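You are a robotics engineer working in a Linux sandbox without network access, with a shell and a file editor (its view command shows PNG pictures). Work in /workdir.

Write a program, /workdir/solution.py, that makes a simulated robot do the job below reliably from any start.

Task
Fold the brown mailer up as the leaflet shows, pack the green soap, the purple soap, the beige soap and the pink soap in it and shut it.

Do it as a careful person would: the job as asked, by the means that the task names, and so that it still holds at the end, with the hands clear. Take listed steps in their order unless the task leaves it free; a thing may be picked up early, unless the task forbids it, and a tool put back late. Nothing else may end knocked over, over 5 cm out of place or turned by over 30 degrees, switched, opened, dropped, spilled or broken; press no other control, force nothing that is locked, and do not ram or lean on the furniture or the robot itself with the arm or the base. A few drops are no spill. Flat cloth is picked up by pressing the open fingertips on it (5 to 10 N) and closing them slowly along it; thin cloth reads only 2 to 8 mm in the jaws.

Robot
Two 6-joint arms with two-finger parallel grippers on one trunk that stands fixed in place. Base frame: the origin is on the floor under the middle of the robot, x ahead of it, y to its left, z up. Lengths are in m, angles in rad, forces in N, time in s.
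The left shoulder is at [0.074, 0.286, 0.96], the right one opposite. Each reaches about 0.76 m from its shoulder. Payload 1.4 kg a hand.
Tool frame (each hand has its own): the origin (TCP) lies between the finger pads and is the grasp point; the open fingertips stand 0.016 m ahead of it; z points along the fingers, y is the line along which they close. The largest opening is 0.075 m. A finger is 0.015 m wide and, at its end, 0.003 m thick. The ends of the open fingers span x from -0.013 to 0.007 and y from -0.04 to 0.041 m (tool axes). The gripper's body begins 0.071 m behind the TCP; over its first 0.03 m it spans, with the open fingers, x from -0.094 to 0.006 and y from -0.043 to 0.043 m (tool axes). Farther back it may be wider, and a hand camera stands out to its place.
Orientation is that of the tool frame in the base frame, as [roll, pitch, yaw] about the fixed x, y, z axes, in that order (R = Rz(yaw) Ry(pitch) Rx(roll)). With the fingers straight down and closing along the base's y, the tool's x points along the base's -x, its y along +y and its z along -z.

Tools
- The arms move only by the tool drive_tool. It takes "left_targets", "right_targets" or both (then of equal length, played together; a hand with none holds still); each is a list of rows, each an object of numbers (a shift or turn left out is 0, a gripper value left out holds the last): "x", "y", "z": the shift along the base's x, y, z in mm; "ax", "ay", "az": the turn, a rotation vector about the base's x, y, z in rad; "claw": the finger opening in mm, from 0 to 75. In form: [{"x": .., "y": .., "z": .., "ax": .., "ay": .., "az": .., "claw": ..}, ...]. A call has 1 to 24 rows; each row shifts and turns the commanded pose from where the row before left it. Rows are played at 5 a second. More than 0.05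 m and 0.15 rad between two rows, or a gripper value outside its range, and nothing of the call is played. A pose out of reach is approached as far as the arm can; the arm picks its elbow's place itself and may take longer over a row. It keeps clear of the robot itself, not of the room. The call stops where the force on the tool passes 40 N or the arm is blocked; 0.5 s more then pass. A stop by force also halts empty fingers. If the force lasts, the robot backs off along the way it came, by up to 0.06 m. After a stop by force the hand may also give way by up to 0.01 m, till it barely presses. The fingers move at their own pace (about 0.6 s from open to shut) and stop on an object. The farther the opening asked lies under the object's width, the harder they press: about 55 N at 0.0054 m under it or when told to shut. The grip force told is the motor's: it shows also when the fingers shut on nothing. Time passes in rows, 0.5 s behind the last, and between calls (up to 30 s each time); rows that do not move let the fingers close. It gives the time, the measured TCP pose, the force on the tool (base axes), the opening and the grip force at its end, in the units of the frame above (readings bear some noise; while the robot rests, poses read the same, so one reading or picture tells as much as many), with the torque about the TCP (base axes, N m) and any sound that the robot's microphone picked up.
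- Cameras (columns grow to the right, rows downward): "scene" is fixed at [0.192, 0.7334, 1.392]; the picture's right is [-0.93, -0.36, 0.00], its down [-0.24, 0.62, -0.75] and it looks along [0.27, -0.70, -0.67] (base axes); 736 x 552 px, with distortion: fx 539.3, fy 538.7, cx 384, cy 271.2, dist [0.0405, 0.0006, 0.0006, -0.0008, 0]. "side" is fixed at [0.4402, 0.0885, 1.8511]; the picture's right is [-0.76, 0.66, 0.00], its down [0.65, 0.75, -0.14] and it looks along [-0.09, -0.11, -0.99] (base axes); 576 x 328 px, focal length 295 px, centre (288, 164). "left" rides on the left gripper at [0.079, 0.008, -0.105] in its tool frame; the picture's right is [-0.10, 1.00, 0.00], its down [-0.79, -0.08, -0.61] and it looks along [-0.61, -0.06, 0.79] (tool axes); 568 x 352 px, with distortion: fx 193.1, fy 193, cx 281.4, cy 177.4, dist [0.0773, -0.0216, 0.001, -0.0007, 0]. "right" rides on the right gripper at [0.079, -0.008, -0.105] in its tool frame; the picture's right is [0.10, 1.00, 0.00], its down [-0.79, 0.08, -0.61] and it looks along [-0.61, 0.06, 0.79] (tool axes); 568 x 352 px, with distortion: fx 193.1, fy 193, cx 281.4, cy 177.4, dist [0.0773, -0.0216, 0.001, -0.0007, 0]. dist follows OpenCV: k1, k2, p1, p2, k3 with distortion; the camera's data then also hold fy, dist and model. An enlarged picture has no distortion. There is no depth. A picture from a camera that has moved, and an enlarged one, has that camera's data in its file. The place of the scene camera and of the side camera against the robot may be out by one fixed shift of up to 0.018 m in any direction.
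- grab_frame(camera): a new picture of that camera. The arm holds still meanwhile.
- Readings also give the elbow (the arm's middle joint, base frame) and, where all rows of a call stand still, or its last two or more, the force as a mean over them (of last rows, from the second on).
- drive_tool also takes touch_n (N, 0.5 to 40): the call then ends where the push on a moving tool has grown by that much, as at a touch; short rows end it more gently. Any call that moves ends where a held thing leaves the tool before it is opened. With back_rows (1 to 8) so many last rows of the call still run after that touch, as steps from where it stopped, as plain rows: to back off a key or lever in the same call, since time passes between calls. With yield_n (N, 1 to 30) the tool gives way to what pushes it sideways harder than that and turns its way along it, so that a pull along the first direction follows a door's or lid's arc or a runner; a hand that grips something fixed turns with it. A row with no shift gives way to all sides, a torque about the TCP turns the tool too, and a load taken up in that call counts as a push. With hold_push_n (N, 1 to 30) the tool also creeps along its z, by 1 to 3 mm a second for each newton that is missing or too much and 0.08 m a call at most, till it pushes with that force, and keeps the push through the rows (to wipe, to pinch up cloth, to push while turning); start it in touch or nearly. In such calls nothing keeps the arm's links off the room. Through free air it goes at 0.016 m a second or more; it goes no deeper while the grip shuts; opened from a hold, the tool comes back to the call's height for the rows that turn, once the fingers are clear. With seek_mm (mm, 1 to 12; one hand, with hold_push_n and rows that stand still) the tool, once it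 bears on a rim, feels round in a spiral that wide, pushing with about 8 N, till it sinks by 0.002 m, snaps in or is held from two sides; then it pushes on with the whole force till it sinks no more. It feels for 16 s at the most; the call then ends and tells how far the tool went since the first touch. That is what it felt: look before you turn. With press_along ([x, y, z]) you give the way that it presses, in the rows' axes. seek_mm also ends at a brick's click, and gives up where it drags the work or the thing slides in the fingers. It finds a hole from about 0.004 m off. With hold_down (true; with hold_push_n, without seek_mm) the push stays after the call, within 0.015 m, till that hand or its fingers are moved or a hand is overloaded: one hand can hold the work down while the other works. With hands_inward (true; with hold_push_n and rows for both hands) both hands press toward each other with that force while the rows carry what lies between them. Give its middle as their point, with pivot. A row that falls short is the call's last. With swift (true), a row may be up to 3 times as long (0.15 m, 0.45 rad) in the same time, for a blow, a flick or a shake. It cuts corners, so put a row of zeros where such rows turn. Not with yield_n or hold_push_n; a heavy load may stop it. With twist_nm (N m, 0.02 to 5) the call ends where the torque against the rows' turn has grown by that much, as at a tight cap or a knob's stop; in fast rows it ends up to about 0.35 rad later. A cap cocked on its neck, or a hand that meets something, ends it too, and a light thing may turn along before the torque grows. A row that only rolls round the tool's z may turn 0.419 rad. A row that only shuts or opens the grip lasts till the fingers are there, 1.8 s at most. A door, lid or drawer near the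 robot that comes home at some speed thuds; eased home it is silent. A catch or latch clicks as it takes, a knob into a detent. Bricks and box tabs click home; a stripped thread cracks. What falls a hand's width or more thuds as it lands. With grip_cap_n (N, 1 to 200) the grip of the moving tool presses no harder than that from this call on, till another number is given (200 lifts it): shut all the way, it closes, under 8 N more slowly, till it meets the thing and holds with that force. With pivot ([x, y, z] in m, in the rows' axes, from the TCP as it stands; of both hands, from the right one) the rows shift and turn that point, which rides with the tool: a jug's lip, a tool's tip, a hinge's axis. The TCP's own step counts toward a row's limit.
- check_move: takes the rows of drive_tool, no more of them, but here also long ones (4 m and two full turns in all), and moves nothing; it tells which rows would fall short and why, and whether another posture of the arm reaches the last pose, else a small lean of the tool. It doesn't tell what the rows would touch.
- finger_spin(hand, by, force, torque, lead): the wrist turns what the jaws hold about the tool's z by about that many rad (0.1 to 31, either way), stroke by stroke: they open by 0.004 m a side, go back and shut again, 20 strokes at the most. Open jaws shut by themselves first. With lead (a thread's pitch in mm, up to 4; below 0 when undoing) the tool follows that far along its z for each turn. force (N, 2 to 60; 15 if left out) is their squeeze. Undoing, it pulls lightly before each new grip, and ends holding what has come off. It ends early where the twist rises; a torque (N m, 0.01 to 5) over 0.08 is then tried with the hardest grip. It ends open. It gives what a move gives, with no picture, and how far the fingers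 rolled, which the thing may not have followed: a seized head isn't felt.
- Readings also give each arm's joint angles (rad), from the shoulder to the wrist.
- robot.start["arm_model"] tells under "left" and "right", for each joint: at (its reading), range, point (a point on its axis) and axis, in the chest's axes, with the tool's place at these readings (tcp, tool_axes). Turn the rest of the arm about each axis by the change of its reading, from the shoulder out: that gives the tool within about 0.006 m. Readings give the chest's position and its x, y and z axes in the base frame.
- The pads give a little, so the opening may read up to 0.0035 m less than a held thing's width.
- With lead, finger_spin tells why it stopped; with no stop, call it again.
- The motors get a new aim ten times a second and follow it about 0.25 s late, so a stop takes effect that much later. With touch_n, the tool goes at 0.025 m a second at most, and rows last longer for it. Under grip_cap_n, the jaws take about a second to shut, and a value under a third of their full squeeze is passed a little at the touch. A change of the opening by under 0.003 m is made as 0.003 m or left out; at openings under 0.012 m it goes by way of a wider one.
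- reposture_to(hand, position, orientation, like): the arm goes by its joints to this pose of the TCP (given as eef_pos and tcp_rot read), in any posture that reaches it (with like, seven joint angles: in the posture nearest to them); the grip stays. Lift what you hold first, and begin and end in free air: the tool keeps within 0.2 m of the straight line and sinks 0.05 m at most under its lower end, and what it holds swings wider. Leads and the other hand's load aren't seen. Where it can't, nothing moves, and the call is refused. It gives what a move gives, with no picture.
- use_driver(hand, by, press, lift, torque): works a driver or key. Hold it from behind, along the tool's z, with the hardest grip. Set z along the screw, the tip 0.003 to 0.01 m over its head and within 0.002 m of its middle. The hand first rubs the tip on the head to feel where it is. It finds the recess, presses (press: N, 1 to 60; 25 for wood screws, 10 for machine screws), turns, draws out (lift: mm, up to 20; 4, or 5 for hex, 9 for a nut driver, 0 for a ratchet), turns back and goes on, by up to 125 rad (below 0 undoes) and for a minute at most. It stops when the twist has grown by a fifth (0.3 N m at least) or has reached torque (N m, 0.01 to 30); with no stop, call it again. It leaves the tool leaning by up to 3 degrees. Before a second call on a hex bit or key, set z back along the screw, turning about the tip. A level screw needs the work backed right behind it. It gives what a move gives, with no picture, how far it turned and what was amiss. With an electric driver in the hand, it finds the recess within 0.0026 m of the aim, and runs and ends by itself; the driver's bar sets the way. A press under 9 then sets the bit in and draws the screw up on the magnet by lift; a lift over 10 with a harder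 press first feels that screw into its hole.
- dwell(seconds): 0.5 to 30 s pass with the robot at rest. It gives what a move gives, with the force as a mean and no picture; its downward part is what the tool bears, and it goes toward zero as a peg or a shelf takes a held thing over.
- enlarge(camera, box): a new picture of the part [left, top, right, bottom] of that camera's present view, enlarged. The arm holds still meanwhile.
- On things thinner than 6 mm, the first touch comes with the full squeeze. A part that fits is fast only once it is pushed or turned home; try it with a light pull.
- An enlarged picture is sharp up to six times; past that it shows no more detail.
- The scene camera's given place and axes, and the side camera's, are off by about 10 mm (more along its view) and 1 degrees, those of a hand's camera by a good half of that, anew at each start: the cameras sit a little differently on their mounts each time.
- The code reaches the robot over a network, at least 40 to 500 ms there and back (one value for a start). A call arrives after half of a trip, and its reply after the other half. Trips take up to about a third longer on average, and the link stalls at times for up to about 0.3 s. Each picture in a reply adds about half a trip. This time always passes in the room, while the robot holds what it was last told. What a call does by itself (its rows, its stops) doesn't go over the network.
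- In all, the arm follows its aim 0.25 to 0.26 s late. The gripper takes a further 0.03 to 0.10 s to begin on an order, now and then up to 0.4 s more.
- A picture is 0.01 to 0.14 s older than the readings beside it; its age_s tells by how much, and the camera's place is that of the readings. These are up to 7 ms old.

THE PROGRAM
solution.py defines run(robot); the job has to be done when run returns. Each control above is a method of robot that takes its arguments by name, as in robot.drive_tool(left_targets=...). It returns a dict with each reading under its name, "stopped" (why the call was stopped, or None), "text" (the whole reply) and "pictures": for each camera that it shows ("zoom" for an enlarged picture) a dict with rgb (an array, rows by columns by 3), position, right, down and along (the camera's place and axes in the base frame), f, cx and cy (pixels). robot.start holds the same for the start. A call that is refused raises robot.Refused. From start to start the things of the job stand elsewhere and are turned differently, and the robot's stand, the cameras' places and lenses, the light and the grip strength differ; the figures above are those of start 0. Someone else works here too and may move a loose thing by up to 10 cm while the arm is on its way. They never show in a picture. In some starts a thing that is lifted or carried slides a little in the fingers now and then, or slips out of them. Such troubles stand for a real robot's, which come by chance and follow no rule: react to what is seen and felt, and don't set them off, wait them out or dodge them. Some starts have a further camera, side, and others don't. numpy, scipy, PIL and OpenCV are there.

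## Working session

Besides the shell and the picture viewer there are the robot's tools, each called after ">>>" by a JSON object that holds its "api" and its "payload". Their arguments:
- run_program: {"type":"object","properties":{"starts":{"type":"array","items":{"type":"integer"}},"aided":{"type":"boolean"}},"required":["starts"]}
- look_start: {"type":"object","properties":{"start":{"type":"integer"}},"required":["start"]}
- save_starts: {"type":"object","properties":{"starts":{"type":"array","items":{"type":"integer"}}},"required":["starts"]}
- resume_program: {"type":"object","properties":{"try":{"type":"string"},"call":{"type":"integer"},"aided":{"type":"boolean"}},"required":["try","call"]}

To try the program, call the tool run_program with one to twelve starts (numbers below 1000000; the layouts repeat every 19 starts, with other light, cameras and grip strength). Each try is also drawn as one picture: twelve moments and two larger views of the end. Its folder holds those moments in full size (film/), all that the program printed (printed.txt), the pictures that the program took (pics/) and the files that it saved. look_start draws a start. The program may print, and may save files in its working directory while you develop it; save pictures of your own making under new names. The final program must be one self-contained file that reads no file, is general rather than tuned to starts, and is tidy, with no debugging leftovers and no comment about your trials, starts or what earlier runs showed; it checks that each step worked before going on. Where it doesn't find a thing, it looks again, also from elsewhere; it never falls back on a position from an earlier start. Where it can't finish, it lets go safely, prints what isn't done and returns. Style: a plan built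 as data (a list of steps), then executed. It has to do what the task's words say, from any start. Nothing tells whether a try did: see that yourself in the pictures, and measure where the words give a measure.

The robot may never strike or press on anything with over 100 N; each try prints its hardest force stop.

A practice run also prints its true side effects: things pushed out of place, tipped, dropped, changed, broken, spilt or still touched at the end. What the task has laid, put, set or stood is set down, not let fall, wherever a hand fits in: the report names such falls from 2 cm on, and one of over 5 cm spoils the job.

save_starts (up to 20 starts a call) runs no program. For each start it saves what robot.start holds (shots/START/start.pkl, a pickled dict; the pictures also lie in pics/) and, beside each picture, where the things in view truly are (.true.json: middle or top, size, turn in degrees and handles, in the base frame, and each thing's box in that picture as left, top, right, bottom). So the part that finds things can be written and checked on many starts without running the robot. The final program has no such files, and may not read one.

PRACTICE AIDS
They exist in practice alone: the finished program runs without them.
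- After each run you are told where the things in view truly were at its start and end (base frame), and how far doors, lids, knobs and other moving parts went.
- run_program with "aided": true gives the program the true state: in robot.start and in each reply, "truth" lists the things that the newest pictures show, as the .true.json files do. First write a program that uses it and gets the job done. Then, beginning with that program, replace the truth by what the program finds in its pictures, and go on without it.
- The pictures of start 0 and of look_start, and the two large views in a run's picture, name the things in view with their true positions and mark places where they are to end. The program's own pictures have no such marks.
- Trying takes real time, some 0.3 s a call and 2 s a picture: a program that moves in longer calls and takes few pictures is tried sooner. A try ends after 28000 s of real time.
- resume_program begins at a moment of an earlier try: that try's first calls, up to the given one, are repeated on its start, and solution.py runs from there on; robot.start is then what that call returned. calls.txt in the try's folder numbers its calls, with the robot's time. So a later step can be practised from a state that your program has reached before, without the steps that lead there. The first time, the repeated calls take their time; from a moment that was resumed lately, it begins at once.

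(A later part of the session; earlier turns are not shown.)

>>> {"api": "run_program", "payload": {"starts": [138,141,142,143,144,145,149,139,147,150,146,140], "aided": false}}

```text
start 138: the program ran to its end; ended at 2188 s after 1013 calls; force stops 0; side effects: none; picture: runs/092_start138/film.png
truly, at the start (base frame, m): brown mailer middle [0.437, 0.179, 0.741], turned -96.0 degrees; green soap middle [0.427, -0.162, 0.754], turned -24.0 degrees; brown mailer inside top [0.441, 0.179, 0.742], turned -96.0 degrees; purple soap middle [0.5, -0.188, 0.754], turned -21.0 degrees; beige soap middle [0.451, -0.094, 0.754], turned -18.0 degrees; pink soap middle [0.524, -0.12, 0.754], turned -15.0 degrees; green soap tray middle [0.475, -0.141, 0.745], turned -20.0 degrees; brown mailer right front ear middle [0.346, 0.079, 0.741], turned to -0.0 degrees (shut 90.0, open 0.0); brown mailer front wall middle [0.355, 0.187, 0.741], turned to 0.0 degrees (shut 90.0, open 0.0); brown mailer right inner wall middle [0.421, 0.009, 0.741], turned to 0.0 degrees (shut 90.0, open 0.0); brown mailer right outer wall middle [0.426, 0.066, 0.741], turned to -0.0 degrees (shut 90.0, open 0.0); brown mailer right wall top middle [0.423, 0.037, 0.741], turned to 0.0 degrees (shut 90.0, open 0.0); brown mailer left front ear middle [0.367, 0.295, 0.741], turned to -0.0 degrees (shut 90.0, open 0.0); brown mailer right back ear middle [0.507, 0.063, 0.741], turned to 0.0 degrees (shut 90.0, open 0.0); brown mailer back wall middle [0.519, 0.171, 0.741], turned to -0.0 degrees (shut 90.0, open 0.0); brown mailer left outer wall middle [0.448, 0.292, 0.741], turned to -0.0 degrees (shut 90.0, open 0.0)
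truly, at the end (base frame, m): brown mailer middle [0.449, 0.086, 0.741], turned -36.0 degrees; green soap middle [0.434, 0.125, 0.752], turned -35.0 degrees; purple soap middle [0.486, 0.084, 0.752], turned -36.0 degrees; beige soap middle [0.409, 0.084, 0.752], turned -36.0 degrees; pink soap middle [0.459, 0.043, 0.752], turned -36.0 degrees; brown mailer left back ear middle [0.4, 0.161, 0.766], turned to 89.5 degrees (shut 90.0, open 0.0); brown mailer left wall top middle [0.381, 0.136, 0.794], turned to 85.9 degrees (shut 90.0, open 0.0); brown mailer left outer wall middle [0.379, 0.138, 0.768], turned to 89.5 degrees (shut 90.0, open 0.0); brown mailer left inner wall middle [0.384, 0.134, 0.768], turned to 93.3 degrees (shut 90.0, open 0.0); brown mailer left lid wing middle [0.386, 0.132, 0.772], turned to 88.8 degrees (shut 90.0, open 0.0); brown mailer left front ear middle [0.362, 0.11, 0.766], turned to 89.5 degrees (shut 90.0, open 0.0); brown mailer back wall middle [0.482, 0.131, 0.768], turned to 90.8 degrees (shut 90.0, open 0.0); green soap tray middle [0.475, -0.141, 0.745], turned -20.0 degrees; brown mailer lid middle [0.449, 0.087, 0.792], turned to 91.5 degrees (shut 90.0, open 0.0)
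truly, parts that move: brown mailer right front ear turns from 90 (shut) to 0 (open) degrees: -0 at the start, -17.8 to 152.1 on the way, 89.5 at the end; brown mailer front wall turns from 90 (shut) to 0 (open) degrees: 0 at the start, 0 to 143.7 on the way, 89.6 at the end; brown mailer right inner wall turns from 90 (shut) to 0 (open) degrees: 0 at the start, 0 to 108.2 on the way, 95.3 at the end; brown mailer right outer wall turns from 90 (shut) to 0 (open) degrees: -0 at the start, -0 to 90.5 on the way, 89.5 at the end; brown mailer right wall top turns from 90 (shut) to 0 (open) degrees: 0 at the start, 0 to 101.2 on the way, 83.9 at the end; brown mailer left front ear turns from 90 (shut) to 0 (open) degrees: -0 at the start, -17.4 to 149.3 on the way, 89.5 at the end; brown mailer right back ear turns from 90 (shut) to 0 (open) degrees: 0 at the start, 0 to 145 on the way, 89.5 at the end; brown mailer back wall turns from 90 (shut) to 0 (open) degrees: -0 at the start, -0 to 91.2 on the way, 90.8 at the end
The mailer is packed and shut.

start 141: the program ran to its end; ended at 1928 s after 1025 calls; force stops 0; side effects: none; picture: runs/092_start141/film.png
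truly, at the start (base frame, m): brown mailer middle [0.499, 0.132, 0.741], turned -7.0 degrees; green soap middle [0.494, -0.227, 0.754], turned -15.0 degrees; brown mailer inside top [0.499, 0.136, 0.742], turned -7.0 degrees; purple soap middle [0.571, -0.241, 0.754], turned -12.0 degrees; beige soap middle [0.507, -0.157, 0.754], turned -9.0 degrees; pink soap middle [0.584, -0.171, 0.754], turned -6.0 degrees; green soap tray middle [0.539, -0.199, 0.745], turned -10.0 degrees; brown mailer left inner wall middle [0.329, 0.153, 0.741], turned to 0.0 degrees (shut 90.0, open 0.0); brown mailer left wall top middle [0.357, 0.149, 0.741], turned to 0.0 degrees (shut 90.0, open 0.0); brown mailer left front ear middle [0.381, 0.065, 0.741], turned to -0.0 degrees (shut 90.0, open 0.0); brown mailer left outer wall middle [0.386, 0.146, 0.741], turned to -0.0 degrees (shut 90.0, open 0.0); brown mailer left back ear middle [0.401, 0.226, 0.741], turned to 0.0 degrees (shut 90.0, open 0.0); brown mailer front wall middle [0.489, 0.05, 0.741], turned to 0.0 degrees (shut 90.0, open 0.0); brown mailer left lid wing middle [0.423, 0.308, 0.741], turned to 0.0 degrees (shut 90.0, open 0.0); brown mailer back wall middle [0.509, 0.214, 0.741], turned to -0.0 degrees (shut 90.0, open 0.0); brown mailer right front ear middle [0.597, 0.038, 0.741], turned to -0.0 degrees (shut 90.0, open 0.0)
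truly, at the end (base frame, m): brown mailer middle [0.422, 0.08, 0.741], turned -36.0 degrees; green soap middle [0.411, 0.12, 0.752], turned -36.0 degrees; brown mailer inside top [0.424, 0.083, 0.742], turned -36.0 degrees; purple soap middle [0.463, 0.082, 0.752], turned -37.0 degrees; beige soap middle [0.385, 0.082, 0.752], turned -37.0 degrees; pink soap middle [0.435, 0.044, 0.752], turned -37.0 degrees; brown mailer left back ear middle [0.371, 0.155, 0.766], turned to 89.5 degrees (shut 90.0, open 0.0); brown mailer left wall top middle [0.353, 0.129, 0.794], turned to 84.7 degrees (shut 90.0, open 0.0); brown mailer left outer wall middle [0.351, 0.131, 0.768], turned to 89.5 degrees (shut 90.0, open 0.0); brown mailer left inner wall middle [0.356, 0.127, 0.769], turned to 94.5 degrees (shut 90.0, open 0.0); brown mailer left lid wing middle [0.36, 0.124, 0.772], turned to 93.8 degrees (shut 90.0, open 0.0); green soap tray middle [0.539, -0.199, 0.745], turned -10.0 degrees; brown mailer back wall middle [0.454, 0.125, 0.768], turned to 90.8 degrees (shut 90.0, open 0.0); brown mailer left front ear middle [0.334, 0.103, 0.766], turned to 89.5 degrees (shut 90.0, open 0.0); brown mailer lid middle [0.422, 0.08, 0.792], turned to 91.5 degrees (shut 90.0, open 0.0)
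truly, parts that move: brown mailer left inner wall turns from 90 (shut) to 0 (open) degrees: 0 at the start, 0 to 107.9 on the way, 94.5 at the end; brown mailer left wall top turns from 90 (shut) to 0 (open) degrees: 0 at the start, 0 to 101.3 on the way, 84.7 at the end; brown mailer left front ear turns from 90 (shut) to 0 (open) degrees: -0 at the start, -12.1 to 151.2 on the way, 89.5 at the end; brown mailer left outer wall turns from 90 (shut) to 0 (open) degrees: -0 at the start, -0 to 90.6 on the way, 89.5 at the end; brown mailer left back ear turns from 90 (shut) to 0 (open) degrees: 0 at the start, 0 to 144.2 on the way, 89.5 at the end; brown mailer front wall turns from 90 (shut) to 0 (open) degrees: 0 at the start, 0 to 141.8 on the way, 89.5 at the end; brown mailer left lid wing turns from 90 (shut) to 0 (open) degrees: 0 at the start, 0 to 158.3 on the way, 93.8 at the end; brown mailer back wall turns from 90 (shut) to 0 (open) degrees: -0 at the start, -0 to 91.2 on the way, 90.8 at the end
The mailer is packed and shut.

start 142: the program ran to its end; ended at 2027 s after 970 calls; force stops 0; side effects: none; picture: runs/092_start142/film.png
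truly, at the start (base frame, m): brown mailer middle [0.473, 0.254, 0.741], turned -59.0 degrees; green soap middle [0.416, -0.196, 0.754], turned -47.0 degrees; brown mailer inside top [0.476, 0.256, 0.742], turned -59.0 degrees; purple soap middle [0.474, -0.249, 0.754], turned -44.0 degrees; beige soap middle [0.465, -0.143, 0.754], turned -41.0 degrees; pink soap middle [0.523, -0.196, 0.754], turned -38.0 degrees; green soap tray middle [0.469, -0.196, 0.745], turned -43.0 degrees; brown mailer front wall middle [0.402, 0.212, 0.741], turned to 0.0 degrees (shut 90.0, open 0.0); brown mailer right front ear middle [0.459, 0.119, 0.741], turned to -0.0 degrees (shut 90.0, open 0.0); brown mailer left front ear middle [0.347, 0.306, 0.741], turned to -0.0 degrees (shut 90.0, open 0.0); brown mailer right outer wall middle [0.531, 0.156, 0.741], turned to -0.0 degrees (shut 90.0, open 0.0); brown mailer left outer wall middle [0.414, 0.351, 0.741], turned to -0.0 degrees (shut 90.0, open 0.0); brown mailer right wall top middle [0.546, 0.132, 0.741], turned to 0.0 degrees (shut 90.0, open 0.0); brown mailer left wall top middle [0.399, 0.376, 0.741], turned to 0.0 degrees (shut 90.0, open 0.0); brown mailer right inner wall middle [0.56, 0.107, 0.741], turned to 0.0 degrees (shut 90.0, open 0.0); brown mailer left inner wall middle [0.385, 0.401, 0.741], turned to 0.0 degrees (shut 90.0, open 0.0)
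truly, at the end (base frame, m): brown mailer middle [0.449, 0.087, 0.741], turned -48.0 degrees; green soap middle [0.447, 0.129, 0.752], turned -49.0 degrees; beige soap middle [0.413, 0.1, 0.752], turned -49.0 degrees; pink soap middle [0.451, 0.047, 0.752], turned -48.0 degrees; brown mailer left back ear middle [0.416, 0.17, 0.766], turned to 89.5 degrees (shut 90.0, open 0.0); brown mailer left wall top middle [0.392, 0.149, 0.794], turned to 85.6 degrees (shut 90.0, open 0.0); green soap tray middle [0.47, -0.196, 0.745], turned -43.0 degrees; brown mailer left outer wall middle [0.39, 0.151, 0.768], turned to 89.5 degrees (shut 90.0, open 0.0); brown mailer left inner wall middle [0.395, 0.147, 0.768], turned to 93.6 degrees (shut 90.0, open 0.0); brown mailer left lid wing middle [0.397, 0.143, 0.772], turned to 91.5 degrees (shut 90.0, open 0.0); brown mailer left front ear middle [0.369, 0.128, 0.766], turned to 89.5 degrees (shut 90.0, open 0.0); brown mailer back wall middle [0.49, 0.124, 0.768], turned to 90.8 degrees (shut 90.0, open 0.0); brown mailer lid middle [0.449, 0.087, 0.792], turned to 91.5 degrees (shut 90.0, open 0.0)
truly, parts that move: brown mailer front wall turns from 90 (shut) to 0 (open) degrees: 0 at the start, 0 to 142.4 on the way, 89.4 at the end; brown mailer right front ear turns from 90 (shut) to 0 (open) degrees: -0 at the start, -13.6 to 141.9 on the way, 89.5 at the end; brown mailer left front ear turns from 90 (shut) to 0 (open) degrees: -0 at the start, -13.3 to 148.1 on the way, 89.5 at the end; brown mailer right outer wall turns from 90 (shut) to 0 (open) degrees: -0 at the start, -0 to 90.5 on the way, 89.5 at the end; brown mailer left outer wall turns from 90 (shut) to 0 (open) degrees: -0 at the start, -0 to 90.5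 on the way, 89.5 at the end; brown mailer right wall top turns from 90 (shut) to 0 (open) degrees: 0 at the start, 0 to 99.9 on the way, 86.3 at the end; brown mailer left wall top turns from 90 (shut) to 0 (open) degrees: 0 at the start, 0 to 101.4 on the way, 85.6 at the end; brown mailer right inner wall turns from 90 (shut) to 0 (open) degrees: 0 at the start, 0 to 98.1 on the way, 92.9 at the end
The mailer is packed and shut.

start 143: the program ran to its end; ended at 1887 s after 980 calls; force stops 0; side effects: none; picture: runs/092_start143/film.png
truly, at the start (base frame, m): brown mailer middle [0.428, 0.243, 0.741], turned -56.0 degrees; green soap middle [0.436, -0.173, 0.754], turned -24.0 degrees; brown mailer inside top [0.431, 0.245, 0.742], turned -56.0 degrees; purple soap middle [0.51, -0.198, 0.754], turned -21.0 degrees; beige soap middle [0.46, -0.105, 0.754], turned -18.0 degrees; pink soap middle [0.534, -0.13, 0.754], turned -15.0 degrees; brown mailer front wall middle [0.359, 0.197, 0.741], turned to 0.0 degrees (shut 90.0, open 0.0); brown mailer right front ear middle [0.421, 0.108, 0.741], turned to -0.0 degrees (shut 90.0, open 0.0); brown mailer left front ear middle [0.3, 0.288, 0.741], turned to -0.0 degrees (shut 90.0, open 0.0); brown mailer right outer wall middle [0.491, 0.149, 0.741], turned to -0.0 degrees (shut 90.0, open 0.0); brown mailer right wall top middle [0.507, 0.125, 0.741], turned to 0.0 degrees (shut 90.0, open 0.0); brown mailer right inner wall middle [0.523, 0.101, 0.741], turned to 0.0 degrees (shut 90.0, open 0.0); brown mailer left outer wall middle [0.364, 0.338, 0.741], turned to -0.0 degrees (shut 90.0, open 0.0); brown mailer left wall top middle [0.348, 0.362, 0.741], turned to 0.0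 degrees (shut 90.0, open 0.0); brown mailer back wall middle [0.496, 0.289, 0.741], turned to -0.0 degrees (shut 90.0, open 0.0); brown mailer right back ear middle [0.556, 0.198, 0.741], turned to 0.0 degrees (shut 90.0, open 0.0)
truly, at the end (base frame, m): brown mailer middle [0.425, 0.097, 0.741], turned -30.0 degrees; green soap middle [0.412, 0.138, 0.752], turned -28.0 degrees; brown mailer inside top [0.427, 0.1, 0.742], turned -30.0 degrees; purple soap middle [0.465, 0.102, 0.752], turned -30.0 degrees; beige soap middle [0.386, 0.095, 0.752], turned -30.0 degrees; pink soap middle [0.44, 0.058, 0.752], turned -28.0 degrees; brown mailer left back ear middle [0.368, 0.166, 0.766], turned to 89.5 degrees (shut 90.0, open 0.0); brown mailer left wall top middle [0.352, 0.139, 0.794], turned to 85.7 degrees (shut 90.0, open 0.0); brown mailer left outer wall middle [0.35, 0.141, 0.768], turned to 89.5 degrees (shut 90.0, open 0.0); brown mailer left lid wing middle [0.358, 0.136, 0.772], turned to 88.8 degrees (shut 90.0, open 0.0); brown mailer left inner wall middle [0.355, 0.138, 0.768], turned to 93.5 degrees (shut 90.0, open 0.0); brown mailer back wall middle [0.453, 0.145, 0.768], turned to 90.8 degrees (shut 90.0, open 0.0); brown mailer left front ear middle [0.336, 0.112, 0.766], turned to 89.5 degrees (shut 90.0, open 0.0); brown mailer lid middle [0.425, 0.097, 0.792], turned to 91.5 degrees (shut 90.0, open 0.0); green soap tray middle [0.512, -0.144, 0.745], turned -33.0 degrees; pink face cloth middle [0.66, 0.694, 0.758], its own corners [[0.635, 0.711, 0.743], [0.534, 0.686, 0.745], [0.574, 0.669, 0.763], [0.73, 0.616, 0.743]], 36% lying open
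truly, parts that move: brown mailer front wall turns from 90 (shut) to 0 (open) degrees: 0 at the start, 0 to 143.8 on the way, 89.4 at the end; brown mailer right front ear turns from 90 (shut) to 0 (open) degrees: -0 at the start, -18.1 to 144.3 on the way, 89.5 at the end; brown mailer left front ear turns from 90 (shut) to 0 (open) degrees: -0 at the start, -17.7 to 147.3 on the way, 89.5 at the end; brown mailer right outer wall turns from 90 (shut) to 0 (open) degrees: -0 at the start, -0 to 90.5 on the way, 89.5 at the end; brown mailer right wall top turns from 90 (shut) to 0 (open) degrees: 0 at the start, 0 to 100.7 on the way, 84.9 at the end; brown mailer right inner wall turns from 90 (shut) to 0 (open) degrees: 0 at the start, -0.1 to 106.7 on the way, 94.9 at the end; brown mailer left outer wall turns from 90 (shut) to 0 (open) degrees: -0 at the start, -0 to 90.5 on the way, 89.5 at the end; brown mailer left wall top turns from 90 (shut) to 0 (open) degrees: 0 at the start, 0 to 101.3 on the way, 85.7 at the end
The mailer is packed and shut.

start 144: the program ran to its end; ended at 1954 s after 999 calls; force stops 0; side effects: none; picture: runs/092_start144/film.png
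truly, at the start (base frame, m): brown mailer middle [0.373, 0.154, 0.741], turned -109.0 degrees; green soap middle [0.428, -0.239, 0.754], turned 149.0 degrees; brown mailer inside top [0.377, 0.152, 0.742], turned -109.0 degrees; purple soap middle [0.358, -0.204, 0.754], turned 152.0 degrees; beige soap middle [0.396, -0.303, 0.754], turned 155.0 degrees; pink soap middle [0.326, -0.269, 0.754], turned 158.0 degrees; brown mailer right outer wall middle [0.337, 0.046, 0.741], turned to -0.0 degrees (shut 90.0, open 0.0); brown mailer right front ear middle [0.261, 0.077, 0.741], turned to -0.0 degrees (shut 90.0, open 0.0); brown mailer right wall top middle [0.327, 0.019, 0.741], turned to 0.0 degrees (shut 90.0, open 0.0); brown mailer front wall middle [0.295, 0.18, 0.741], turned to 0.0 degrees (shut 90.0, open 0.0); brown mailer right inner wall middle [0.318, -0.008, 0.741], turned to 0.0 degrees (shut 90.0, open 0.0); brown mailer right back ear middle [0.415, 0.024, 0.741], turned to 0.0 degrees (shut 90.0, open 0.0); brown mailer back wall middle [0.451, 0.127, 0.741], turned to -0.0 degrees (shut 90.0, open 0.0); green soap tray middle [0.377, -0.254, 0.745], turned 154.0 degrees; brown mailer left outer wall middle [0.41, 0.261, 0.741], turned to -0.0 degrees (shut 90.0, open 0.0); brown mailer left front ear middle [0.332, 0.283, 0.741], turned to -0.0 degrees (shut 90.0, open 0.0)
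truly, at the end (base frame, m): brown mailer middle [0.421, 0.087, 0.741], turned -37.0 degrees; green soap middle [0.407, 0.125, 0.752], turned 143.0 degrees; purple soap middle [0.459, 0.087, 0.752], turned 140.0 degrees; beige soap middle [0.379, 0.087, 0.752], turned 143.0 degrees; pink soap middle [0.429, 0.045, 0.752], turned 143.0 degrees; green soap tray middle [0.377, -0.254, 0.745], turned 154.0 degrees; pink face cloth middle [0.61, 0.594, 0.758], its own corners [[0.585, 0.61, 0.743], [0.484, 0.586, 0.745], [0.524, 0.569, 0.763], [0.68, 0.516, 0.743]], 36% lying open; brown mailer left back ear middle [0.372, 0.163, 0.766], turned to 89.5 degrees (shut 90.0, open 0.0); brown mailer left wall top middle [0.353, 0.138, 0.794], turned to 85.8 degrees (shut 90.0, open 0.0); brown mailer left outer wall middle [0.351, 0.139, 0.768], turned to 89.5 degrees (shut 90.0, open 0.0); brown mailer left inner wall middle [0.356, 0.136, 0.768], turned to 93.4 degrees (shut 90.0, open 0.0); brown mailer left lid wing middle [0.358, 0.133, 0.772], turned to 88.8 degrees (shut 90.0, open 0.0); brown mailer back wall middle [0.454, 0.132, 0.768], turned to 90.8 degrees (shut 90.0, open 0.0); brown mailer left front ear middle [0.334, 0.112, 0.766], turned to 89.5 degrees (shut 90.0, open 0.0); brown mailer lid middle [0.421, 0.088, 0.792], turned to 91.5 degrees (shut 90.0, open 0.0)
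truly, parts that move: brown mailer right outer wall turns from 90 (shut) to 0 (open) degrees: -0 at the start, -0 to 90.5 on the way, 89.5 at the end; brown mailer right front ear turns from 90 (shut) to 0 (open) degrees: -0 at the start, -19.5 to 148.7 on the way, 89.5 at the end; brown mailer right wall top turns from 90 (shut) to 0 (open) degrees: 0 at the start, 0 to 100.9 on the way, 83.9 at the end; brown mailer front wall turns from 90 (shut) to 0 (open) degrees: 0 at the start, 0 to 144.3 on the way, 89.4 at the end; brown mailer right inner wall turns from 90 (shut) to 0 (open) degrees: 0 at the start, 0 to 108.8 on the way, 95.3 at the end; brown mailer right back ear turns from 90 (shut) to 0 (open) degrees: 0 at the start, 0 to 145.9 on the way, 89.5 at the end; brown mailer back wall turns from 90 (shut) to 0 (open) degrees: -0 at the start, -0 to 91.1 on the way, 90.8 at the end; brown mailer left outer wall turns from 90 (shut) to 0 (open) degrees: -0 at the start, -0 to 90.5 on the way, 89.5 at the end
The mailer is packed and shut.

start 145: the program ran to its end; ended at 1800 s after 890 calls; force stops 0; side effects: none; picture: runs/092_start145/film.png
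truly, at the start (base frame, m): brown mailer middle [0.331, 0.079, 0.741], turned -112.0 degrees; green soap middle [0.327, -0.282, 0.754], turned -89.0 degrees; brown mailer inside top [0.335, 0.078, 0.742], turned -112.0 degrees; purple soap middle [0.335, -0.36, 0.754], turned -86.0 degrees; beige soap middle [0.399, -0.276, 0.754], turned -83.0 degrees; pink soap middle [0.406, -0.353, 0.754], turned -80.0 degrees; brown mailer right outer wall middle [0.289, -0.026, 0.741], turned to -0.0 degrees (shut 90.0, open 0.0); brown mailer right wall top middle [0.278, -0.053, 0.741], turned to 0.0 degrees (shut 90.0, open 0.0); brown mailer right front ear middle [0.216, 0.009, 0.741], turned to -0.0 degrees (shut 90.0, open 0.0); brown mailer right inner wall middle [0.267, -0.08, 0.741], turned to 0.0 degrees (shut 90.0, open 0.0); brown mailer right back ear middle [0.366, -0.052, 0.741], turned to 0.0 degrees (shut 90.0, open 0.0); green soap tray middle [0.367, -0.318, 0.745], turned -85.0 degrees; brown mailer front wall middle [0.255, 0.11, 0.741], turned to 0.0 degrees (shut 90.0, open 0.0); brown mailer back wall middle [0.408, 0.048, 0.741], turned to -0.0 degrees (shut 90.0, open 0.0); brown mailer right lid wing middle [0.449, -0.072, 0.741], turned to 0.0 degrees (shut 90.0, open 0.0); brown mailer left outer wall middle [0.374, 0.184, 0.741], turned to -0.0 degrees (shut 90.0, open 0.0)
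truly, at the end (base frame, m): brown mailer middle [0.446, 0.041, 0.741], turned -98.0 degrees; green soap middle [0.327, -0.283, 0.754], turned -88.0 degrees; brown mailer inside top [0.449, 0.041, 0.742], turned -98.0 degrees; purple soap middle [0.335, -0.36, 0.754], turned -86.0 degrees; beige soap middle [0.4, -0.276, 0.754], turned -83.0 degrees; pink soap middle [0.41, -0.355, 0.754], turned -80.0 degrees; green soap tray middle [0.367, -0.318, 0.745], turned -85.0 degrees; pink face cloth middle [0.61, 0.594, 0.758], its own corners [[0.585, 0.61, 0.743], [0.484, 0.586, 0.745], [0.524, 0.569, 0.763], [0.68, 0.516, 0.743]], 36% lying open; brown mailer left lid wing middle [0.516, 0.129, 0.85], turned to 0.1 degrees (shut 90.0, open 0.0); brown mailer left front ear middle [0.426, 0.129, 0.766], turned to 89.5 degrees (shut 90.0, open 0.0); brown mailer left wall top middle [0.457, 0.125, 0.794], turned to 85.5 degrees (shut 90.0, open 0.0); brown mailer left outer wall middle [0.458, 0.128, 0.768], turned to 89.5 degrees (shut 90.0, open 0.0); brown mailer left inner wall middle [0.457, 0.122, 0.768], turned to 93.7 degrees (shut 90.0, open 0.0); brown mailer left back ear middle [0.489, 0.12, 0.766], turned to 89.5 degrees (shut 90.0, open 0.0)
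truly, parts that move: brown mailer right outer wall turns from 90 (shut) to 0 (open) degrees: -0 at the start, -0 to 90.7 on the way, 89.5 at the end; brown mailer right wall top turns from 90 (shut) to 0 (open) degrees: 0 at the start, 0 to 101.1 on the way, 85.6 at the end; brown mailer right front ear turns from 90 (shut) to 0 (open) degrees: -0 at the start, -7 to 152.1 on the way, 89.5 at the end; brown mailer right inner wall turns from 90 (shut) to 0 (open) degrees: 0 at the start, 0 to 97.7 on the way, 93.6 at the end; brown mailer right back ear turns from 90 (shut) to 0 (open) degrees: 0 at the start, 0 to 145 on the way, 89.5 at the end; brown mailer front wall turns from 90 (shut) to 0 (open) degrees: 0 at the start, 0 to 143.9 on the way, 89.1 at the end; brown mailer back wall turns from 90 (shut) to 0 (open) degrees: -0 at the start, -0.3 to 90.6 on the way, 89.5 at the end; brown mailer right lid wing turns from 90 (shut) to 0 (open) degrees: 0 at the start, 0 to 0.1 on the way, 0.1 at the end
folding the right outer wall: stopped in row 1 (right hand): the arm was blocked (forearm on the robot's body); the commanded pose is now the measured one
packing the green soap: something is in the way of the green soap
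packing the green soap: something is in the way of the green soap
packing the green soap: something is in the way of the green soap
packing the green soap: something is in the way of the green soap
packing the green soap: something is in the way of the green soap
packing the green soap: something is in the way of the green soap
packing the green soap: something is in the way of the green soap
Not done: packing the green soap, packing the purple soap, packing the beige soap, packing the pink soap, folding the right wing, folding the left wing, folding the tuck flap, folding the lid

start 149: the program ran to its end; ended at 1925 s after 961 calls; force stops 0; side effects: none; picture: runs/092_start149/film.png
truly, at the start (base frame, m): brown mailer middle [0.393, 0.167, 0.741], turned -75.0 degrees; green soap middle [0.449, -0.226, 0.754], turned -2.0 degrees; brown mailer inside top [0.397, 0.168, 0.742], turned -75.0 degrees; purple soap middle [0.527, -0.222, 0.754], turned 1.0 degrees; beige soap middle [0.446, -0.154, 0.754], turned 4.0 degrees; pink soap middle [0.524, -0.151, 0.754], turned 7.0 degrees; green soap tray middle [0.486, -0.188, 0.745], turned 3.0 degrees; brown mailer right front ear middle [0.343, 0.041, 0.741], turned to -0.0 degrees (shut 90.0, open 0.0); brown mailer front wall middle [0.313, 0.146, 0.741], turned to 0.0 degrees (shut 90.0, open 0.0); brown mailer right outer wall middle [0.422, 0.058, 0.741], turned to -0.0 degrees (shut 90.0, open 0.0); brown mailer right inner wall middle [0.438, 0.002, 0.741], turned to 0.0 degrees (shut 90.0, open 0.0); brown mailer right wall top middle [0.43, 0.03, 0.741], turned to 0.0 degrees (shut 90.0, open 0.0); brown mailer left front ear middle [0.286, 0.251, 0.741], turned to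 -0.0 degrees (shut 90.0, open 0.0); brown mailer right back ear middle [0.499, 0.084, 0.741], turned to 0.0 degrees (shut 90.0, open 0.0); brown mailer left outer wall middle [0.363, 0.277, 0.741], turned to -0.0 degrees (shut 90.0, open 0.0); brown mailer back wall middle [0.473, 0.189, 0.741], turned to -0.0 degrees (shut 90.0, open 0.0)
truly, at the end (base frame, m): brown mailer middle [0.421, 0.093, 0.741], turned -39.0 degrees; green soap middle [0.408, 0.137, 0.752], turned -41.0 degrees; brown mailer inside top [0.423, 0.096, 0.742], turned -39.0 degrees; purple soap middle [0.459, 0.091, 0.752], turned -39.0 degrees; beige soap middle [0.378, 0.094, 0.752], turned -40.0 degrees; pink soap middle [0.428, 0.054, 0.752], turned -39.0 degrees; brown mailer left back ear middle [0.375, 0.171, 0.766], turned to 89.5 degrees (shut 90.0, open 0.0); brown mailer left wall top middle [0.355, 0.147, 0.794], turned to 89.9 degrees (shut 90.0, open 0.0); brown mailer left outer wall middle [0.353, 0.148, 0.768], turned to 89.5 degrees (shut 90.0, open 0.0); brown mailer left inner wall middle [0.358, 0.145, 0.768], turned to 89.5 degrees (shut 90.0, open 0.0); brown mailer left lid wing middle [0.362, 0.141, 0.772], turned to 93.3 degrees (shut 90.0, open 0.0); green soap tray middle [0.486, -0.188, 0.745], turned 3.0 degrees; brown mailer left front ear middle [0.335, 0.122, 0.766], turned to 89.5 degrees (shut 90.0, open 0.0); brown mailer back wall middle [0.456, 0.136, 0.768], turned to 90.8 degrees (shut 90.0, open 0.0); brown mailer lid middle [0.421, 0.094, 0.792], turned to 91.5 degrees (shut 90.0, open 0.0); pink face cloth middle [0.66, 0.694, 0.758], its own corners [[0.635, 0.71, 0.743], [0.534, 0.686, 0.745], [0.574, 0.669, 0.763], [0.73, 0.616, 0.743]], 36%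 lying open
truly, parts that move: brown mailer right front ear turns from 90 (shut) to 0 (open) degrees: -0 at the start, -6.1 to 143.3 on the way, 89.5 at the end; brown mailer front wall turns from 90 (shut) to 0 (open) degrees: 0 at the start, 0 to 138.8 on the way, 89.4 at the end; brown mailer right outer wall turns from 90 (shut) to 0 (open) degrees: -0 at the start, -0 to 90.7 on the way, 89.5 at the end; brown mailer right inner wall turns from 90 (shut) to 0 (open) degrees: 0 at the start, 0 to 107.4 on the way, 95.9 at the end; brown mailer right wall top turns from 90 (shut) to 0 (open) degrees: 0 at the start, 0 to 99.5 on the way, 83.3 at the end; brown mailer left front ear turns from 90 (shut) to 0 (open) degrees: -0 at the start, -5.9 to 144.6 on the way, 89.5 at the end; brown mailer right back ear turns from 90 (shut) to 0 (open) degrees: 0 at the start, 0 to 145.5 on the way, 89.5 at the end; brown mailer left outer wall turns from 90 (shut) to 0 (open) degrees: -0 at the start, -0 to 90.5 on the way, 89.5 at the end
The mailer is packed and shut.

start 139: the program ran to its end; ended at 2253 s after 1109 calls; force stops 2, the hardest at 40 N; side effects: none; picture: runs/092_start139/film.png
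truly, at the start (base frame, m): brown mailer middle [0.479, 0.381, 0.741], turned -87.0 degrees; green soap middle [0.525, -0.14, 0.754], turned 38.0 degrees; brown mailer inside top [0.483, 0.381, 0.743], turned -87.0 degrees; purple soap middle [0.582, -0.087, 0.754], turned 41.0 degrees; beige soap middle [0.476, -0.087, 0.754], turned 44.0 degrees; pink soap middle [0.533, -0.034, 0.754], turned 47.0 degrees; brown mailer right front ear middle [0.402, 0.268, 0.741], turned to -0.0 degrees (shut 90.0, open 0.0); brown mailer front wall middle [0.396, 0.377, 0.741], turned to 0.0 degrees (shut 90.0, open 0.0); brown mailer right wall top middle [0.485, 0.238, 0.741], turned to 0.0 degrees (shut 90.0, open 0.0); brown mailer right outer wall middle [0.484, 0.267, 0.741], turned to -0.0 degrees (shut 90.0, open 0.0); brown mailer right inner wall middle [0.486, 0.21, 0.741], turned to 0.0 degrees (shut 90.0, open 0.0); brown mailer right back ear middle [0.564, 0.276, 0.741], turned to -0.0 degrees (shut 90.0, open 0.0); brown mailer left front ear middle [0.393, 0.486, 0.741], turned to -0.0 degrees (shut 90.0, open 0.0); brown mailer back wall middle [0.561, 0.384, 0.741], turned to -0.0 degrees (shut 90.0, open 0.0); brown mailer left outer wall middle [0.474, 0.494, 0.741], turned to -0.0 degrees (shut 90.0, open 0.0); brown mailer left wall top middle [0.472, 0.523, 0.741], turned to 0.0 degrees (shut 90.0, open 0.0)
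truly, at the end (base frame, m): brown mailer middle [0.477, 0.132, 0.741], turned -68.0 degrees; green soap middle [0.485, 0.173, 0.752], turned 110.0 degrees; brown mailer inside top [0.481, 0.133, 0.742], turned -68.0 degrees; purple soap middle [0.515, 0.116, 0.752], turned 105.0 degrees; beige soap middle [0.448, 0.155, 0.752], turned 110.0 degrees; pink soap middle [0.467, 0.095, 0.752], turned 111.0 degrees; brown mailer left wall top middle [0.445, 0.21, 0.794], turned to 87.4 degrees (shut 90.0, open 0.0); brown mailer left outer wall middle [0.444, 0.213, 0.768], turned to 89.5 degrees (shut 90.0, open 0.0); brown mailer left back ear middle [0.474, 0.222, 0.766], turned to 89.5 degrees (shut 90.0, open 0.0); brown mailer left inner wall middle [0.447, 0.207, 0.768], turned to 91.8 degrees (shut 90.0, open 0.0); brown mailer left front ear middle [0.416, 0.198, 0.766], turned to 89.5 degrees (shut 90.0, open 0.0); brown mailer left lid wing middle [0.449, 0.201, 0.772], turned to 96.2 degrees (shut 90.0, open 0.0); brown mailer lid middle [0.478, 0.132, 0.792], turned to 91.5 degrees (shut 90.0, open 0.0); brown mailer back wall middle [0.529, 0.153, 0.768], turned to 90.8 degrees (shut 90.0, open 0.0); brown mailer tuck flap middle [0.427, 0.111, 0.766], turned to 88.0 degrees (shut 90.0, open 0.0); brown mailer front wall middle [0.425, 0.11, 0.767], turned to 89.4 degrees (shut 90.0, open 0.0)
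truly, parts that move: brown mailer right front ear turns from 90 (shut) to 0 (open) degrees: -0 at the start, -14.8 to 149.8 on the way, 89.5 at the end; brown mailer front wall turns from 90 (shut) to 0 (open) degrees: 0 at the start, 0 to 143.1 on the way, 89.4 at the end; brown mailer right wall top turns from 90 (shut) to 0 (open) degrees: 0 at the start, 0 to 100.9 on the way, 86.4 at the end; brown mailer right outer wall turns from 90 (shut) to 0 (open) degrees: -0 at the start, -0 to 90.5 on the way, 89.5 at the end; brown mailer right inner wall turns from 90 (shut) to 0 (open) degrees: 0 at the start, 0 to 97.5 on the way, 92.8 at the end; brown mailer right back ear turns from 90 (shut) to 0 (open) degrees: -0 at the start, -0 to 145.3 on the way, 89.5 at the end; brown mailer left front ear turns from 90 (shut) to 0 (open) degrees: -0 at the start, -14.6 to 148.4 on the way, 89.5 at the end; brown mailer back wall turns from 90 (shut) to 0 (open) degrees: -0 at the start, -0 to 92.2 on the way, 90.8 at the end
raising a panel to hold the blank by: stopped in row 3 (right hand): the force on the tool passed its limit at 40 N (the readings are from after the stop); the commanded pose is now the measured one
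folding the left back ear: stopped in row 3 (right hand): the force on the tool passed its limit at 40 N (the readings are from after the stop); the commanded pose is now the measured one
packing the beige soap: something is in the way of the beige soap
The mailer is packed and shut.

start 147: the program ran to its end; ended at 2018 s after 1077 calls; force stops 1, the hardest at 40 N; side effects: none; picture: runs/092_start147/film.png
truly, at the start (base frame, m): brown mailer middle [0.382, 0.209, 0.741], turned -12.0 degrees; green soap middle [0.376, -0.126, 0.754], turned 112.0 degrees; brown mailer inside top [0.383, 0.213, 0.742], turned -12.0 degrees; purple soap middle [0.341, -0.056, 0.754], turned 115.0 degrees; beige soap middle [0.311, -0.158, 0.754], turned 118.0 degrees; pink soap middle [0.276, -0.088, 0.754], turned 121.0 degrees; brown mailer left front ear middle [0.258, 0.153, 0.741], turned to -0.0 degrees (shut 90.0, open 0.0); brown mailer front wall middle [0.364, 0.128, 0.741], turned to 0.0 degrees (shut 90.0, open 0.0); brown mailer left outer wall middle [0.271, 0.233, 0.741], turned to -0.0 degrees (shut 90.0, open 0.0); brown mailer left wall top middle [0.242, 0.239, 0.741], turned to 0.0 degrees (shut 90.0, open 0.0); green soap tray middle [0.326, -0.107, 0.745], turned 117.0 degrees; brown mailer left inner wall middle [0.214, 0.245, 0.741], turned to 0.0 degrees (shut 90.0, open 0.0); brown mailer left back ear middle [0.293, 0.311, 0.741], turned to 0.0 degrees (shut 90.0, open 0.0); brown mailer back wall middle [0.399, 0.289, 0.741], turned to -0.0 degrees (shut 90.0, open 0.0); brown mailer right front ear middle [0.471, 0.106, 0.741], turned to -0.0 degrees (shut 90.0, open 0.0); brown mailer right outer wall middle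 [0.493, 0.184, 0.741], turned to -0.0 degrees (shut 90.0, open 0.0)
truly, at the end (base frame, m): brown mailer middle [0.432, 0.077, 0.741], turned -36.0 degrees; green soap middle [0.418, 0.123, 0.752], turned 148.0 degrees; brown mailer inside top [0.435, 0.081, 0.742], turned -36.0 degrees; beige soap middle [0.395, 0.084, 0.752], turned 145.0 degrees; pink soap middle [0.441, 0.037, 0.752], turned -35.0 degrees; brown mailer left back ear middle [0.382, 0.152, 0.766], turned to 89.5 degrees (shut 90.0, open 0.0); brown mailer left wall top middle [0.364, 0.127, 0.794], turned to 85.1 degrees (shut 90.0, open 0.0); brown mailer left outer wall middle [0.362, 0.128, 0.768], turned to 89.5 degrees (shut 90.0, open 0.0); brown mailer left inner wall middle [0.366, 0.125, 0.768], turned to 94.1 degrees (shut 90.0, open 0.0); brown mailer left lid wing middle [0.369, 0.123, 0.772], turned to 89.0 degrees (shut 90.0, open 0.0); pink face cloth middle [0.61, 0.694, 0.758], its own corners [[0.585, 0.711, 0.743], [0.484, 0.686, 0.745], [0.524, 0.669, 0.763], [0.68, 0.616, 0.743]], 36% lying open; brown mailer back wall middle [0.465, 0.123, 0.768], turned to 90.8 degrees (shut 90.0, open 0.0); brown mailer left front ear middle [0.345, 0.101, 0.766], turned to 89.5 degrees (shut 90.0, open 0.0); green soap tray middle [0.326, -0.107, 0.745], turned 117.0 degrees; brown mailer lid middle [0.433, 0.078, 0.792], turned to 91.5 degrees (shut 90.0, open 0.0)
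truly, parts that move: brown mailer left front ear turns from 90 (shut) to 0 (open) degrees: -0 at the start, -19.8 to 142 on the way, 89.5 at the end; brown mailer front wall turns from 90 (shut) to 0 (open) degrees: 0 at the start, 0 to 144.5 on the way, 89.4 at the end; brown mailer left outer wall turns from 90 (shut) to 0 (open) degrees: -0 at the start, -0 to 90.5 on the way, 89.5 at the end; brown mailer left wall top turns from 90 (shut) to 0 (open) degrees: 0 at the start, 0 to 101.1 on the way, 85.1 at the end; brown mailer left inner wall turns from 90 (shut) to 0 (open) degrees: 0 at the start, 0 to 101.8 on the way, 94.1 at the end; brown mailer left back ear turns from 90 (shut) to 0 (open) degrees: 0 at the start, 0 to 143.4 on the way, 89.5 at the end; brown mailer back wall turns from 90 (shut) to 0 (open) degrees: -0 at the start, -0 to 91.2 on the way, 90.8 at the end; brown mailer right front ear turns from 90 (shut) to 0 (open) degrees: -0 at the start, -20.1 to 132.5 on the way, 89.5 at the end
folding the left outer wall: stopped in row 8 (right hand): the force on the tool passed its limit at 40 N (the readings are from after the stop); the commanded pose is now the measured one
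The mailer is packed and shut.

start 150: the program ran to its end; ended at 2130 s after 978 calls; force stops 0; side effects: none; picture: runs/092_start150/film.png
truly, at the start (base frame, m): brown mailer middle [0.468, 0.217, 0.741], turned -103.0 degrees; green soap middle [0.41, -0.206, 0.754], turned -37.0 degrees; brown mailer inside top [0.472, 0.216, 0.742], turned -103.0 degrees; purple soap middle [0.476, -0.248, 0.754], turned -34.0 degrees; beige soap middle [0.449, -0.146, 0.754], turned -31.0 degrees; pink soap middle [0.515, -0.188, 0.754], turned -28.0 degrees; green soap tray middle [0.463, -0.197, 0.745], turned -33.0 degrees; brown mailer right front ear middle [0.365, 0.129, 0.741], turned to -0.0 degrees (shut 90.0, open 0.0); brown mailer right inner wall middle [0.43, 0.05, 0.741], turned to 0.0 degrees (shut 90.0, open 0.0); brown mailer right wall top middle [0.437, 0.078, 0.741], turned to 0.0 degrees (shut 90.0, open 0.0); brown mailer right outer wall middle [0.443, 0.106, 0.741], turned to -0.0 degrees (shut 90.0, open 0.0); brown mailer front wall middle [0.388, 0.235, 0.741], turned to 0.0 degrees (shut 90.0, open 0.0); brown mailer right back ear middle [0.523, 0.093, 0.741], turned to 0.0 degrees (shut 90.0, open 0.0); brown mailer left front ear middle [0.413, 0.341, 0.741], turned to -0.0 degrees (shut 90.0, open 0.0); brown mailer back wall middle [0.549, 0.199, 0.741], turned to -0.0 degrees (shut 90.0, open 0.0); brown mailer left outer wall middle [0.493, 0.328, 0.741], turned to -0.0 degrees (shut 90.0, open 0.0)
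truly, at the end (base frame, m): brown mailer middle [0.472, 0.083, 0.741], turned -41.0 degrees; green soap middle [0.465, 0.116, 0.752], turned -44.0 degrees; brown mailer inside top [0.474, 0.086, 0.742], turned -41.0 degrees; purple soap middle [0.513, 0.075, 0.752], turned -43.0 degrees; beige soap middle [0.433, 0.087, 0.752], turned -42.0 degrees; pink soap middle [0.481, 0.045, 0.752], turned -41.0 degrees; brown mailer left back ear middle [0.429, 0.162, 0.766], turned to 89.5 degrees (shut 90.0, open 0.0); green soap tray middle [0.463, -0.197, 0.745], turned -33.0 degrees; brown mailer left wall top middle [0.408, 0.138, 0.794], turned to 85.9 degrees (shut 90.0, open 0.0); brown mailer left outer wall middle [0.406, 0.14, 0.768], turned to 89.5 degrees (shut 90.0, open 0.0); brown mailer left inner wall middle [0.411, 0.136, 0.768], turned to 93.3 degrees (shut 90.0, open 0.0); brown mailer left lid wing middle [0.413, 0.134, 0.772], turned to 88.8 degrees (shut 90.0, open 0.0); brown mailer left front ear middle [0.387, 0.114, 0.766], turned to 89.5 degrees (shut 90.0, open 0.0); brown mailer back wall middle [0.508, 0.125, 0.768], turned to 90.8 degrees (shut 90.0, open 0.0); brown mailer lid middle [0.472, 0.083, 0.792], turned to 91.5 degrees (shut 90.0, open 0.0)
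truly, parts that move: brown mailer right front ear turns from 90 (shut) to 0 (open) degrees: -0 at the start, -52.5 to 147.9 on the way, 89.5 at the end; brown mailer right inner wall turns from 90 (shut) to 0 (open) degrees: 0 at the start, 0 to 107.9 on the way, 92.8 at the end; brown mailer right wall top turns from 90 (shut) to 0 (open) degrees: 0 at the start, 0 to 101.3 on the way, 86.7 at the end; brown mailer right outer wall turns from 90 (shut) to 0 (open) degrees: -0 at the start, -0 to 90.5 on the way, 89.5 at the end; brown mailer front wall turns from 90 (shut) to 0 (open) degrees: 0 at the start, 0 to 154.3 on the way, 89.4 at the end; brown mailer right back ear turns from 90 (shut) to 0 (open) degrees: 0 at the start, 0 to 143.8 on the way, 89.5 at the end; brown mailer left front ear turns from 90 (shut) to 0 (open) degrees: -0 at the start, -53.3 to 148.7 on the way, 89.5 at the end; brown mailer back wall turns from 90 (shut) to 0 (open) degrees: -0 at the start, -0.1 to 91.2 on the way, 90.8 at the end
The mailer is packed and shut.

start 146: the program ran to its end; ended at 1997 s after 1036 calls; force stops 0; side effects: none; picture: runs/092_start146/film.png
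truly, at the start (base frame, m): brown mailer middle [0.482, 0.268, 0.741], turned -96.0 degrees; green soap middle [0.527, -0.05, 0.754], turned -55.0 degrees; brown mailer inside top [0.486, 0.268, 0.742], turned -96.0 degrees; purple soap middle [0.577, -0.11, 0.754], turned -52.0 degrees; beige soap middle [0.583, -0.004, 0.754], turned -49.0 degrees; pink soap middle [0.633, -0.064, 0.754], turned -46.0 degrees; brown mailer front wall middle [0.401, 0.277, 0.741], turned to 0.0 degrees (shut 90.0, open 0.0); brown mailer right front ear middle [0.39, 0.169, 0.741], turned to -0.0 degrees (shut 90.0, open 0.0); brown mailer left front ear middle [0.414, 0.385, 0.741], turned to -0.0 degrees (shut 90.0, open 0.0); brown mailer right outer wall middle [0.47, 0.156, 0.741], turned to -0.0 degrees (shut 90.0, open 0.0); brown mailer right wall top middle [0.467, 0.127, 0.741], turned to 0.0 degrees (shut 90.0, open 0.0); brown mailer left outer wall middle [0.495, 0.381, 0.741], turned to -0.0 degrees (shut 90.0, open 0.0); brown mailer right inner wall middle [0.463, 0.098, 0.741], turned to 0.0 degrees (shut 90.0, open 0.0); brown mailer left wall top middle [0.498, 0.41, 0.741], turned to 0.0 degrees (shut 90.0, open 0.0); brown mailer back wall middle [0.565, 0.259, 0.741], turned to -0.0 degrees (shut 90.0, open 0.0); brown mailer right back ear middle [0.551, 0.151, 0.741], turned to 0.0 degrees (shut 90.0, open 0.0)
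truly, at the end (base frame, m): brown mailer middle [0.487, 0.139, 0.741], turned -68.0 degrees; green soap middle [0.501, 0.181, 0.752], turned -61.0 degrees; brown mailer inside top [0.491, 0.141, 0.742], turned -68.0 degrees; purple soap middle [0.52, 0.117, 0.752], turned -67.0 degrees; beige soap middle [0.455, 0.164, 0.752], turned -69.0 degrees; pink soap middle [0.475, 0.102, 0.752], turned -67.0 degrees; brown mailer left wall top middle [0.455, 0.218, 0.794], turned to 86.6 degrees (shut 90.0, open 0.0); brown mailer left outer wall middle [0.454, 0.22, 0.768], turned to 89.5 degrees (shut 90.0, open 0.0); brown mailer left front ear middle [0.426, 0.206, 0.766], turned to 89.5 degrees (shut 90.0, open 0.0); brown mailer left inner wall middle [0.457, 0.214, 0.768], turned to 92.6 degrees (shut 90.0, open 0.0); brown mailer left back ear middle [0.485, 0.229, 0.766], turned to 89.5 degrees (shut 90.0, open 0.0); brown mailer left lid wing middle [0.459, 0.208, 0.772], turned to 97.4 degrees (shut 90.0, open 0.0); brown mailer lid middle [0.487, 0.139, 0.792], turned to 91.5 degrees (shut 90.0, open 0.0); brown mailer front wall middle [0.434, 0.118, 0.767], turned to 89.4 degrees (shut 90.0, open 0.0); brown mailer tuck flap middle [0.437, 0.119, 0.766], turned to 88.0 degrees (shut 90.0, open 0.0); brown mailer back wall middle [0.539, 0.16, 0.768], turned to 90.8 degrees (shut 90.0, open 0.0)
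truly, parts that move: brown mailer front wall turns from 90 (shut) to 0 (open) degrees: 0 at the start, 0 to 146.7 on the way, 89.4 at the end; brown mailer right front ear turns from 90 (shut) to 0 (open) degrees: -0 at the start, -26.2 to 151.4 on the way, 89.5 at the end; brown mailer left front ear turns from 90 (shut) to 0 (open) degrees: -0 at the start, -25.9 to 146.8 on the way, 89.5 at the end; brown mailer right outer wall turns from 90 (shut) to 0 (open) degrees: -0 at the start, -0 to 90.6 on the way, 89.5 at the end; brown mailer right wall top turns from 90 (shut) to 0 (open) degrees: 0 at the start, 0 to 101.4 on the way, 84.1 at the end; brown mailer left outer wall turns from 90 (shut) to 0 (open) degrees: -0 at the start, -0 to 90.5 on the way, 89.5 at the end; brown mailer right inner wall turns from 90 (shut) to 0 (open) degrees: 0 at the start, 0 to 107.8 on the way, 95.1 at the end; brown mailer left wall top turns from 90 (shut) to 0 (open) degrees: 0 at the start, 0 to 101.3 on the way, 86.6 at the end
The mailer is packed and shut.

start 140: the program ran to its end; ended at 2261 s after 1052 calls; force stops 0; side effects: none; picture: runs/092_start140/film.png
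truly, at the start (base frame, m): brown mailer middle [0.285, 0.258, 0.741], turned -103.0 degrees; green soap middle [0.457, -0.007, 0.754], turned 168.0 degrees; brown mailer inside top [0.289, 0.257, 0.742], turned -103.0 degrees; purple soap middle [0.38, 0.003, 0.754], turned 171.0 degrees; beige soap middle [0.448, -0.079, 0.754], turned 174.0 degrees; pink soap middle [0.371, -0.069, 0.754], turned 177.0 degrees; brown mailer back wall middle [0.366, 0.24, 0.741], turned to -0.0 degrees (shut 90.0, open 0.0); brown mailer right outer wall middle [0.26, 0.148, 0.741], turned to -0.0 degrees (shut 90.0, open 0.0); brown mailer right back ear middle [0.34, 0.134, 0.741], turned to 0.0 degrees (shut 90.0, open 0.0); brown mailer front wall middle [0.205, 0.277, 0.741], turned to 0.0 degrees (shut 90.0, open 0.0); brown mailer right wall top middle [0.254, 0.119, 0.741], turned to 0.0 degrees (shut 90.0, open 0.0); brown mailer left outer wall middle [0.311, 0.369, 0.741], turned to -0.0 degrees (shut 90.0, open 0.0); brown mailer lid middle [0.445, 0.222, 0.741], turned to -0.0 degrees (shut 90.0, open 0.0); brown mailer left back ear middle [0.389, 0.346, 0.741], turned to 0.0 degrees (shut 90.0, open 0.0); brown mailer right front ear middle [0.182, 0.17, 0.741], turned to -0.0 degrees (shut 90.0, open 0.0); brown mailer right inner wall middle [0.247, 0.091, 0.741], turned to 0.0 degrees (shut 90.0, open 0.0)
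truly, at the end (base frame, m): brown mailer middle [0.437, 0.153, 0.741], turned -15.0 degrees; green soap middle [0.412, 0.19, 0.752], turned 168.0 degrees; brown mailer inside top [0.438, 0.157, 0.742], turned -15.0 degrees; purple soap middle [0.476, 0.168, 0.752], turned 164.0 degrees; beige soap middle [0.399, 0.139, 0.752], turned -16.0 degrees; pink soap middle [0.463, 0.119, 0.752], turned -15.0 degrees; brown mailer left back ear middle [0.364, 0.206, 0.766], turned to 89.5 degrees (shut 90.0, open 0.0); brown mailer left wall top middle [0.356, 0.175, 0.794], turned to 85.2 degrees (shut 90.0, open 0.0); brown mailer back wall middle [0.452, 0.207, 0.768], turned to 90.8 degrees (shut 90.0, open 0.0); brown mailer left outer wall middle [0.353, 0.176, 0.768], turned to 89.5 degrees (shut 90.0, open 0.0); brown mailer left lid wing middle [0.362, 0.173, 0.772], turned to 88.8 degrees (shut 90.0, open 0.0); brown mailer left inner wall middle [0.359, 0.175, 0.768], turned to 94.0 degrees (shut 90.0, open 0.0); brown mailer lid middle [0.437, 0.154, 0.792], turned to 91.5 degrees (shut 90.0, open 0.0); brown mailer left front ear middle [0.347, 0.145, 0.766], turned to 89.5 degrees (shut 90.0, open 0.0); pink face cloth middle [0.56, 0.744, 0.758], its own corners [[0.535, 0.761, 0.743], [0.434, 0.736, 0.745], [0.474, 0.719, 0.763], [0.63, 0.666, 0.743]], 36% lying open; brown mailer right back ear middle [0.527, 0.161, 0.766], turned to 89.5 degrees (shut 90.0, open 0.0)
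truly, parts that move: brown mailer back wall turns from 90 (shut) to 0 (open) degrees: -0 at the start, -0 to 92 on the way, 90.8 at the end; brown mailer right outer wall turns from 90 (shut) to 0 (open) degrees: -0 at the start, -0 to 90.6 on the way, 89.5 at the end; brown mailer right back ear turns from 90 (shut) to 0 (open) degrees: 0 at the start, 0 to 142.3 on the way, 89.5 at the end; brown mailer front wall turns from 90 (shut) to 0 (open) degrees: 0 at the start, 0 to 141.6 on the way, 89.6 at the end; brown mailer right wall top turns from 90 (shut) to 0 (open) degrees: 0 at the start, 0 to 99.2 on the way, 88 at the end; brown mailer left outer wall turns from 90 (shut) to 0 (open) degrees: -0 at the start, -0 to 90.5 on the way, 89.5 at the end; brown mailer lid turns from 90 (shut) to 0 (open) degrees: -0 at the start, -4.4 to 91.5 on the way, 91.5 at the end; brown mailer left back ear turns from 90 (shut) to 0 (open) degrees: 0 at the start, 0 to 144.7 on the way, 89.5 at the end
The mailer is packed and shut.
```

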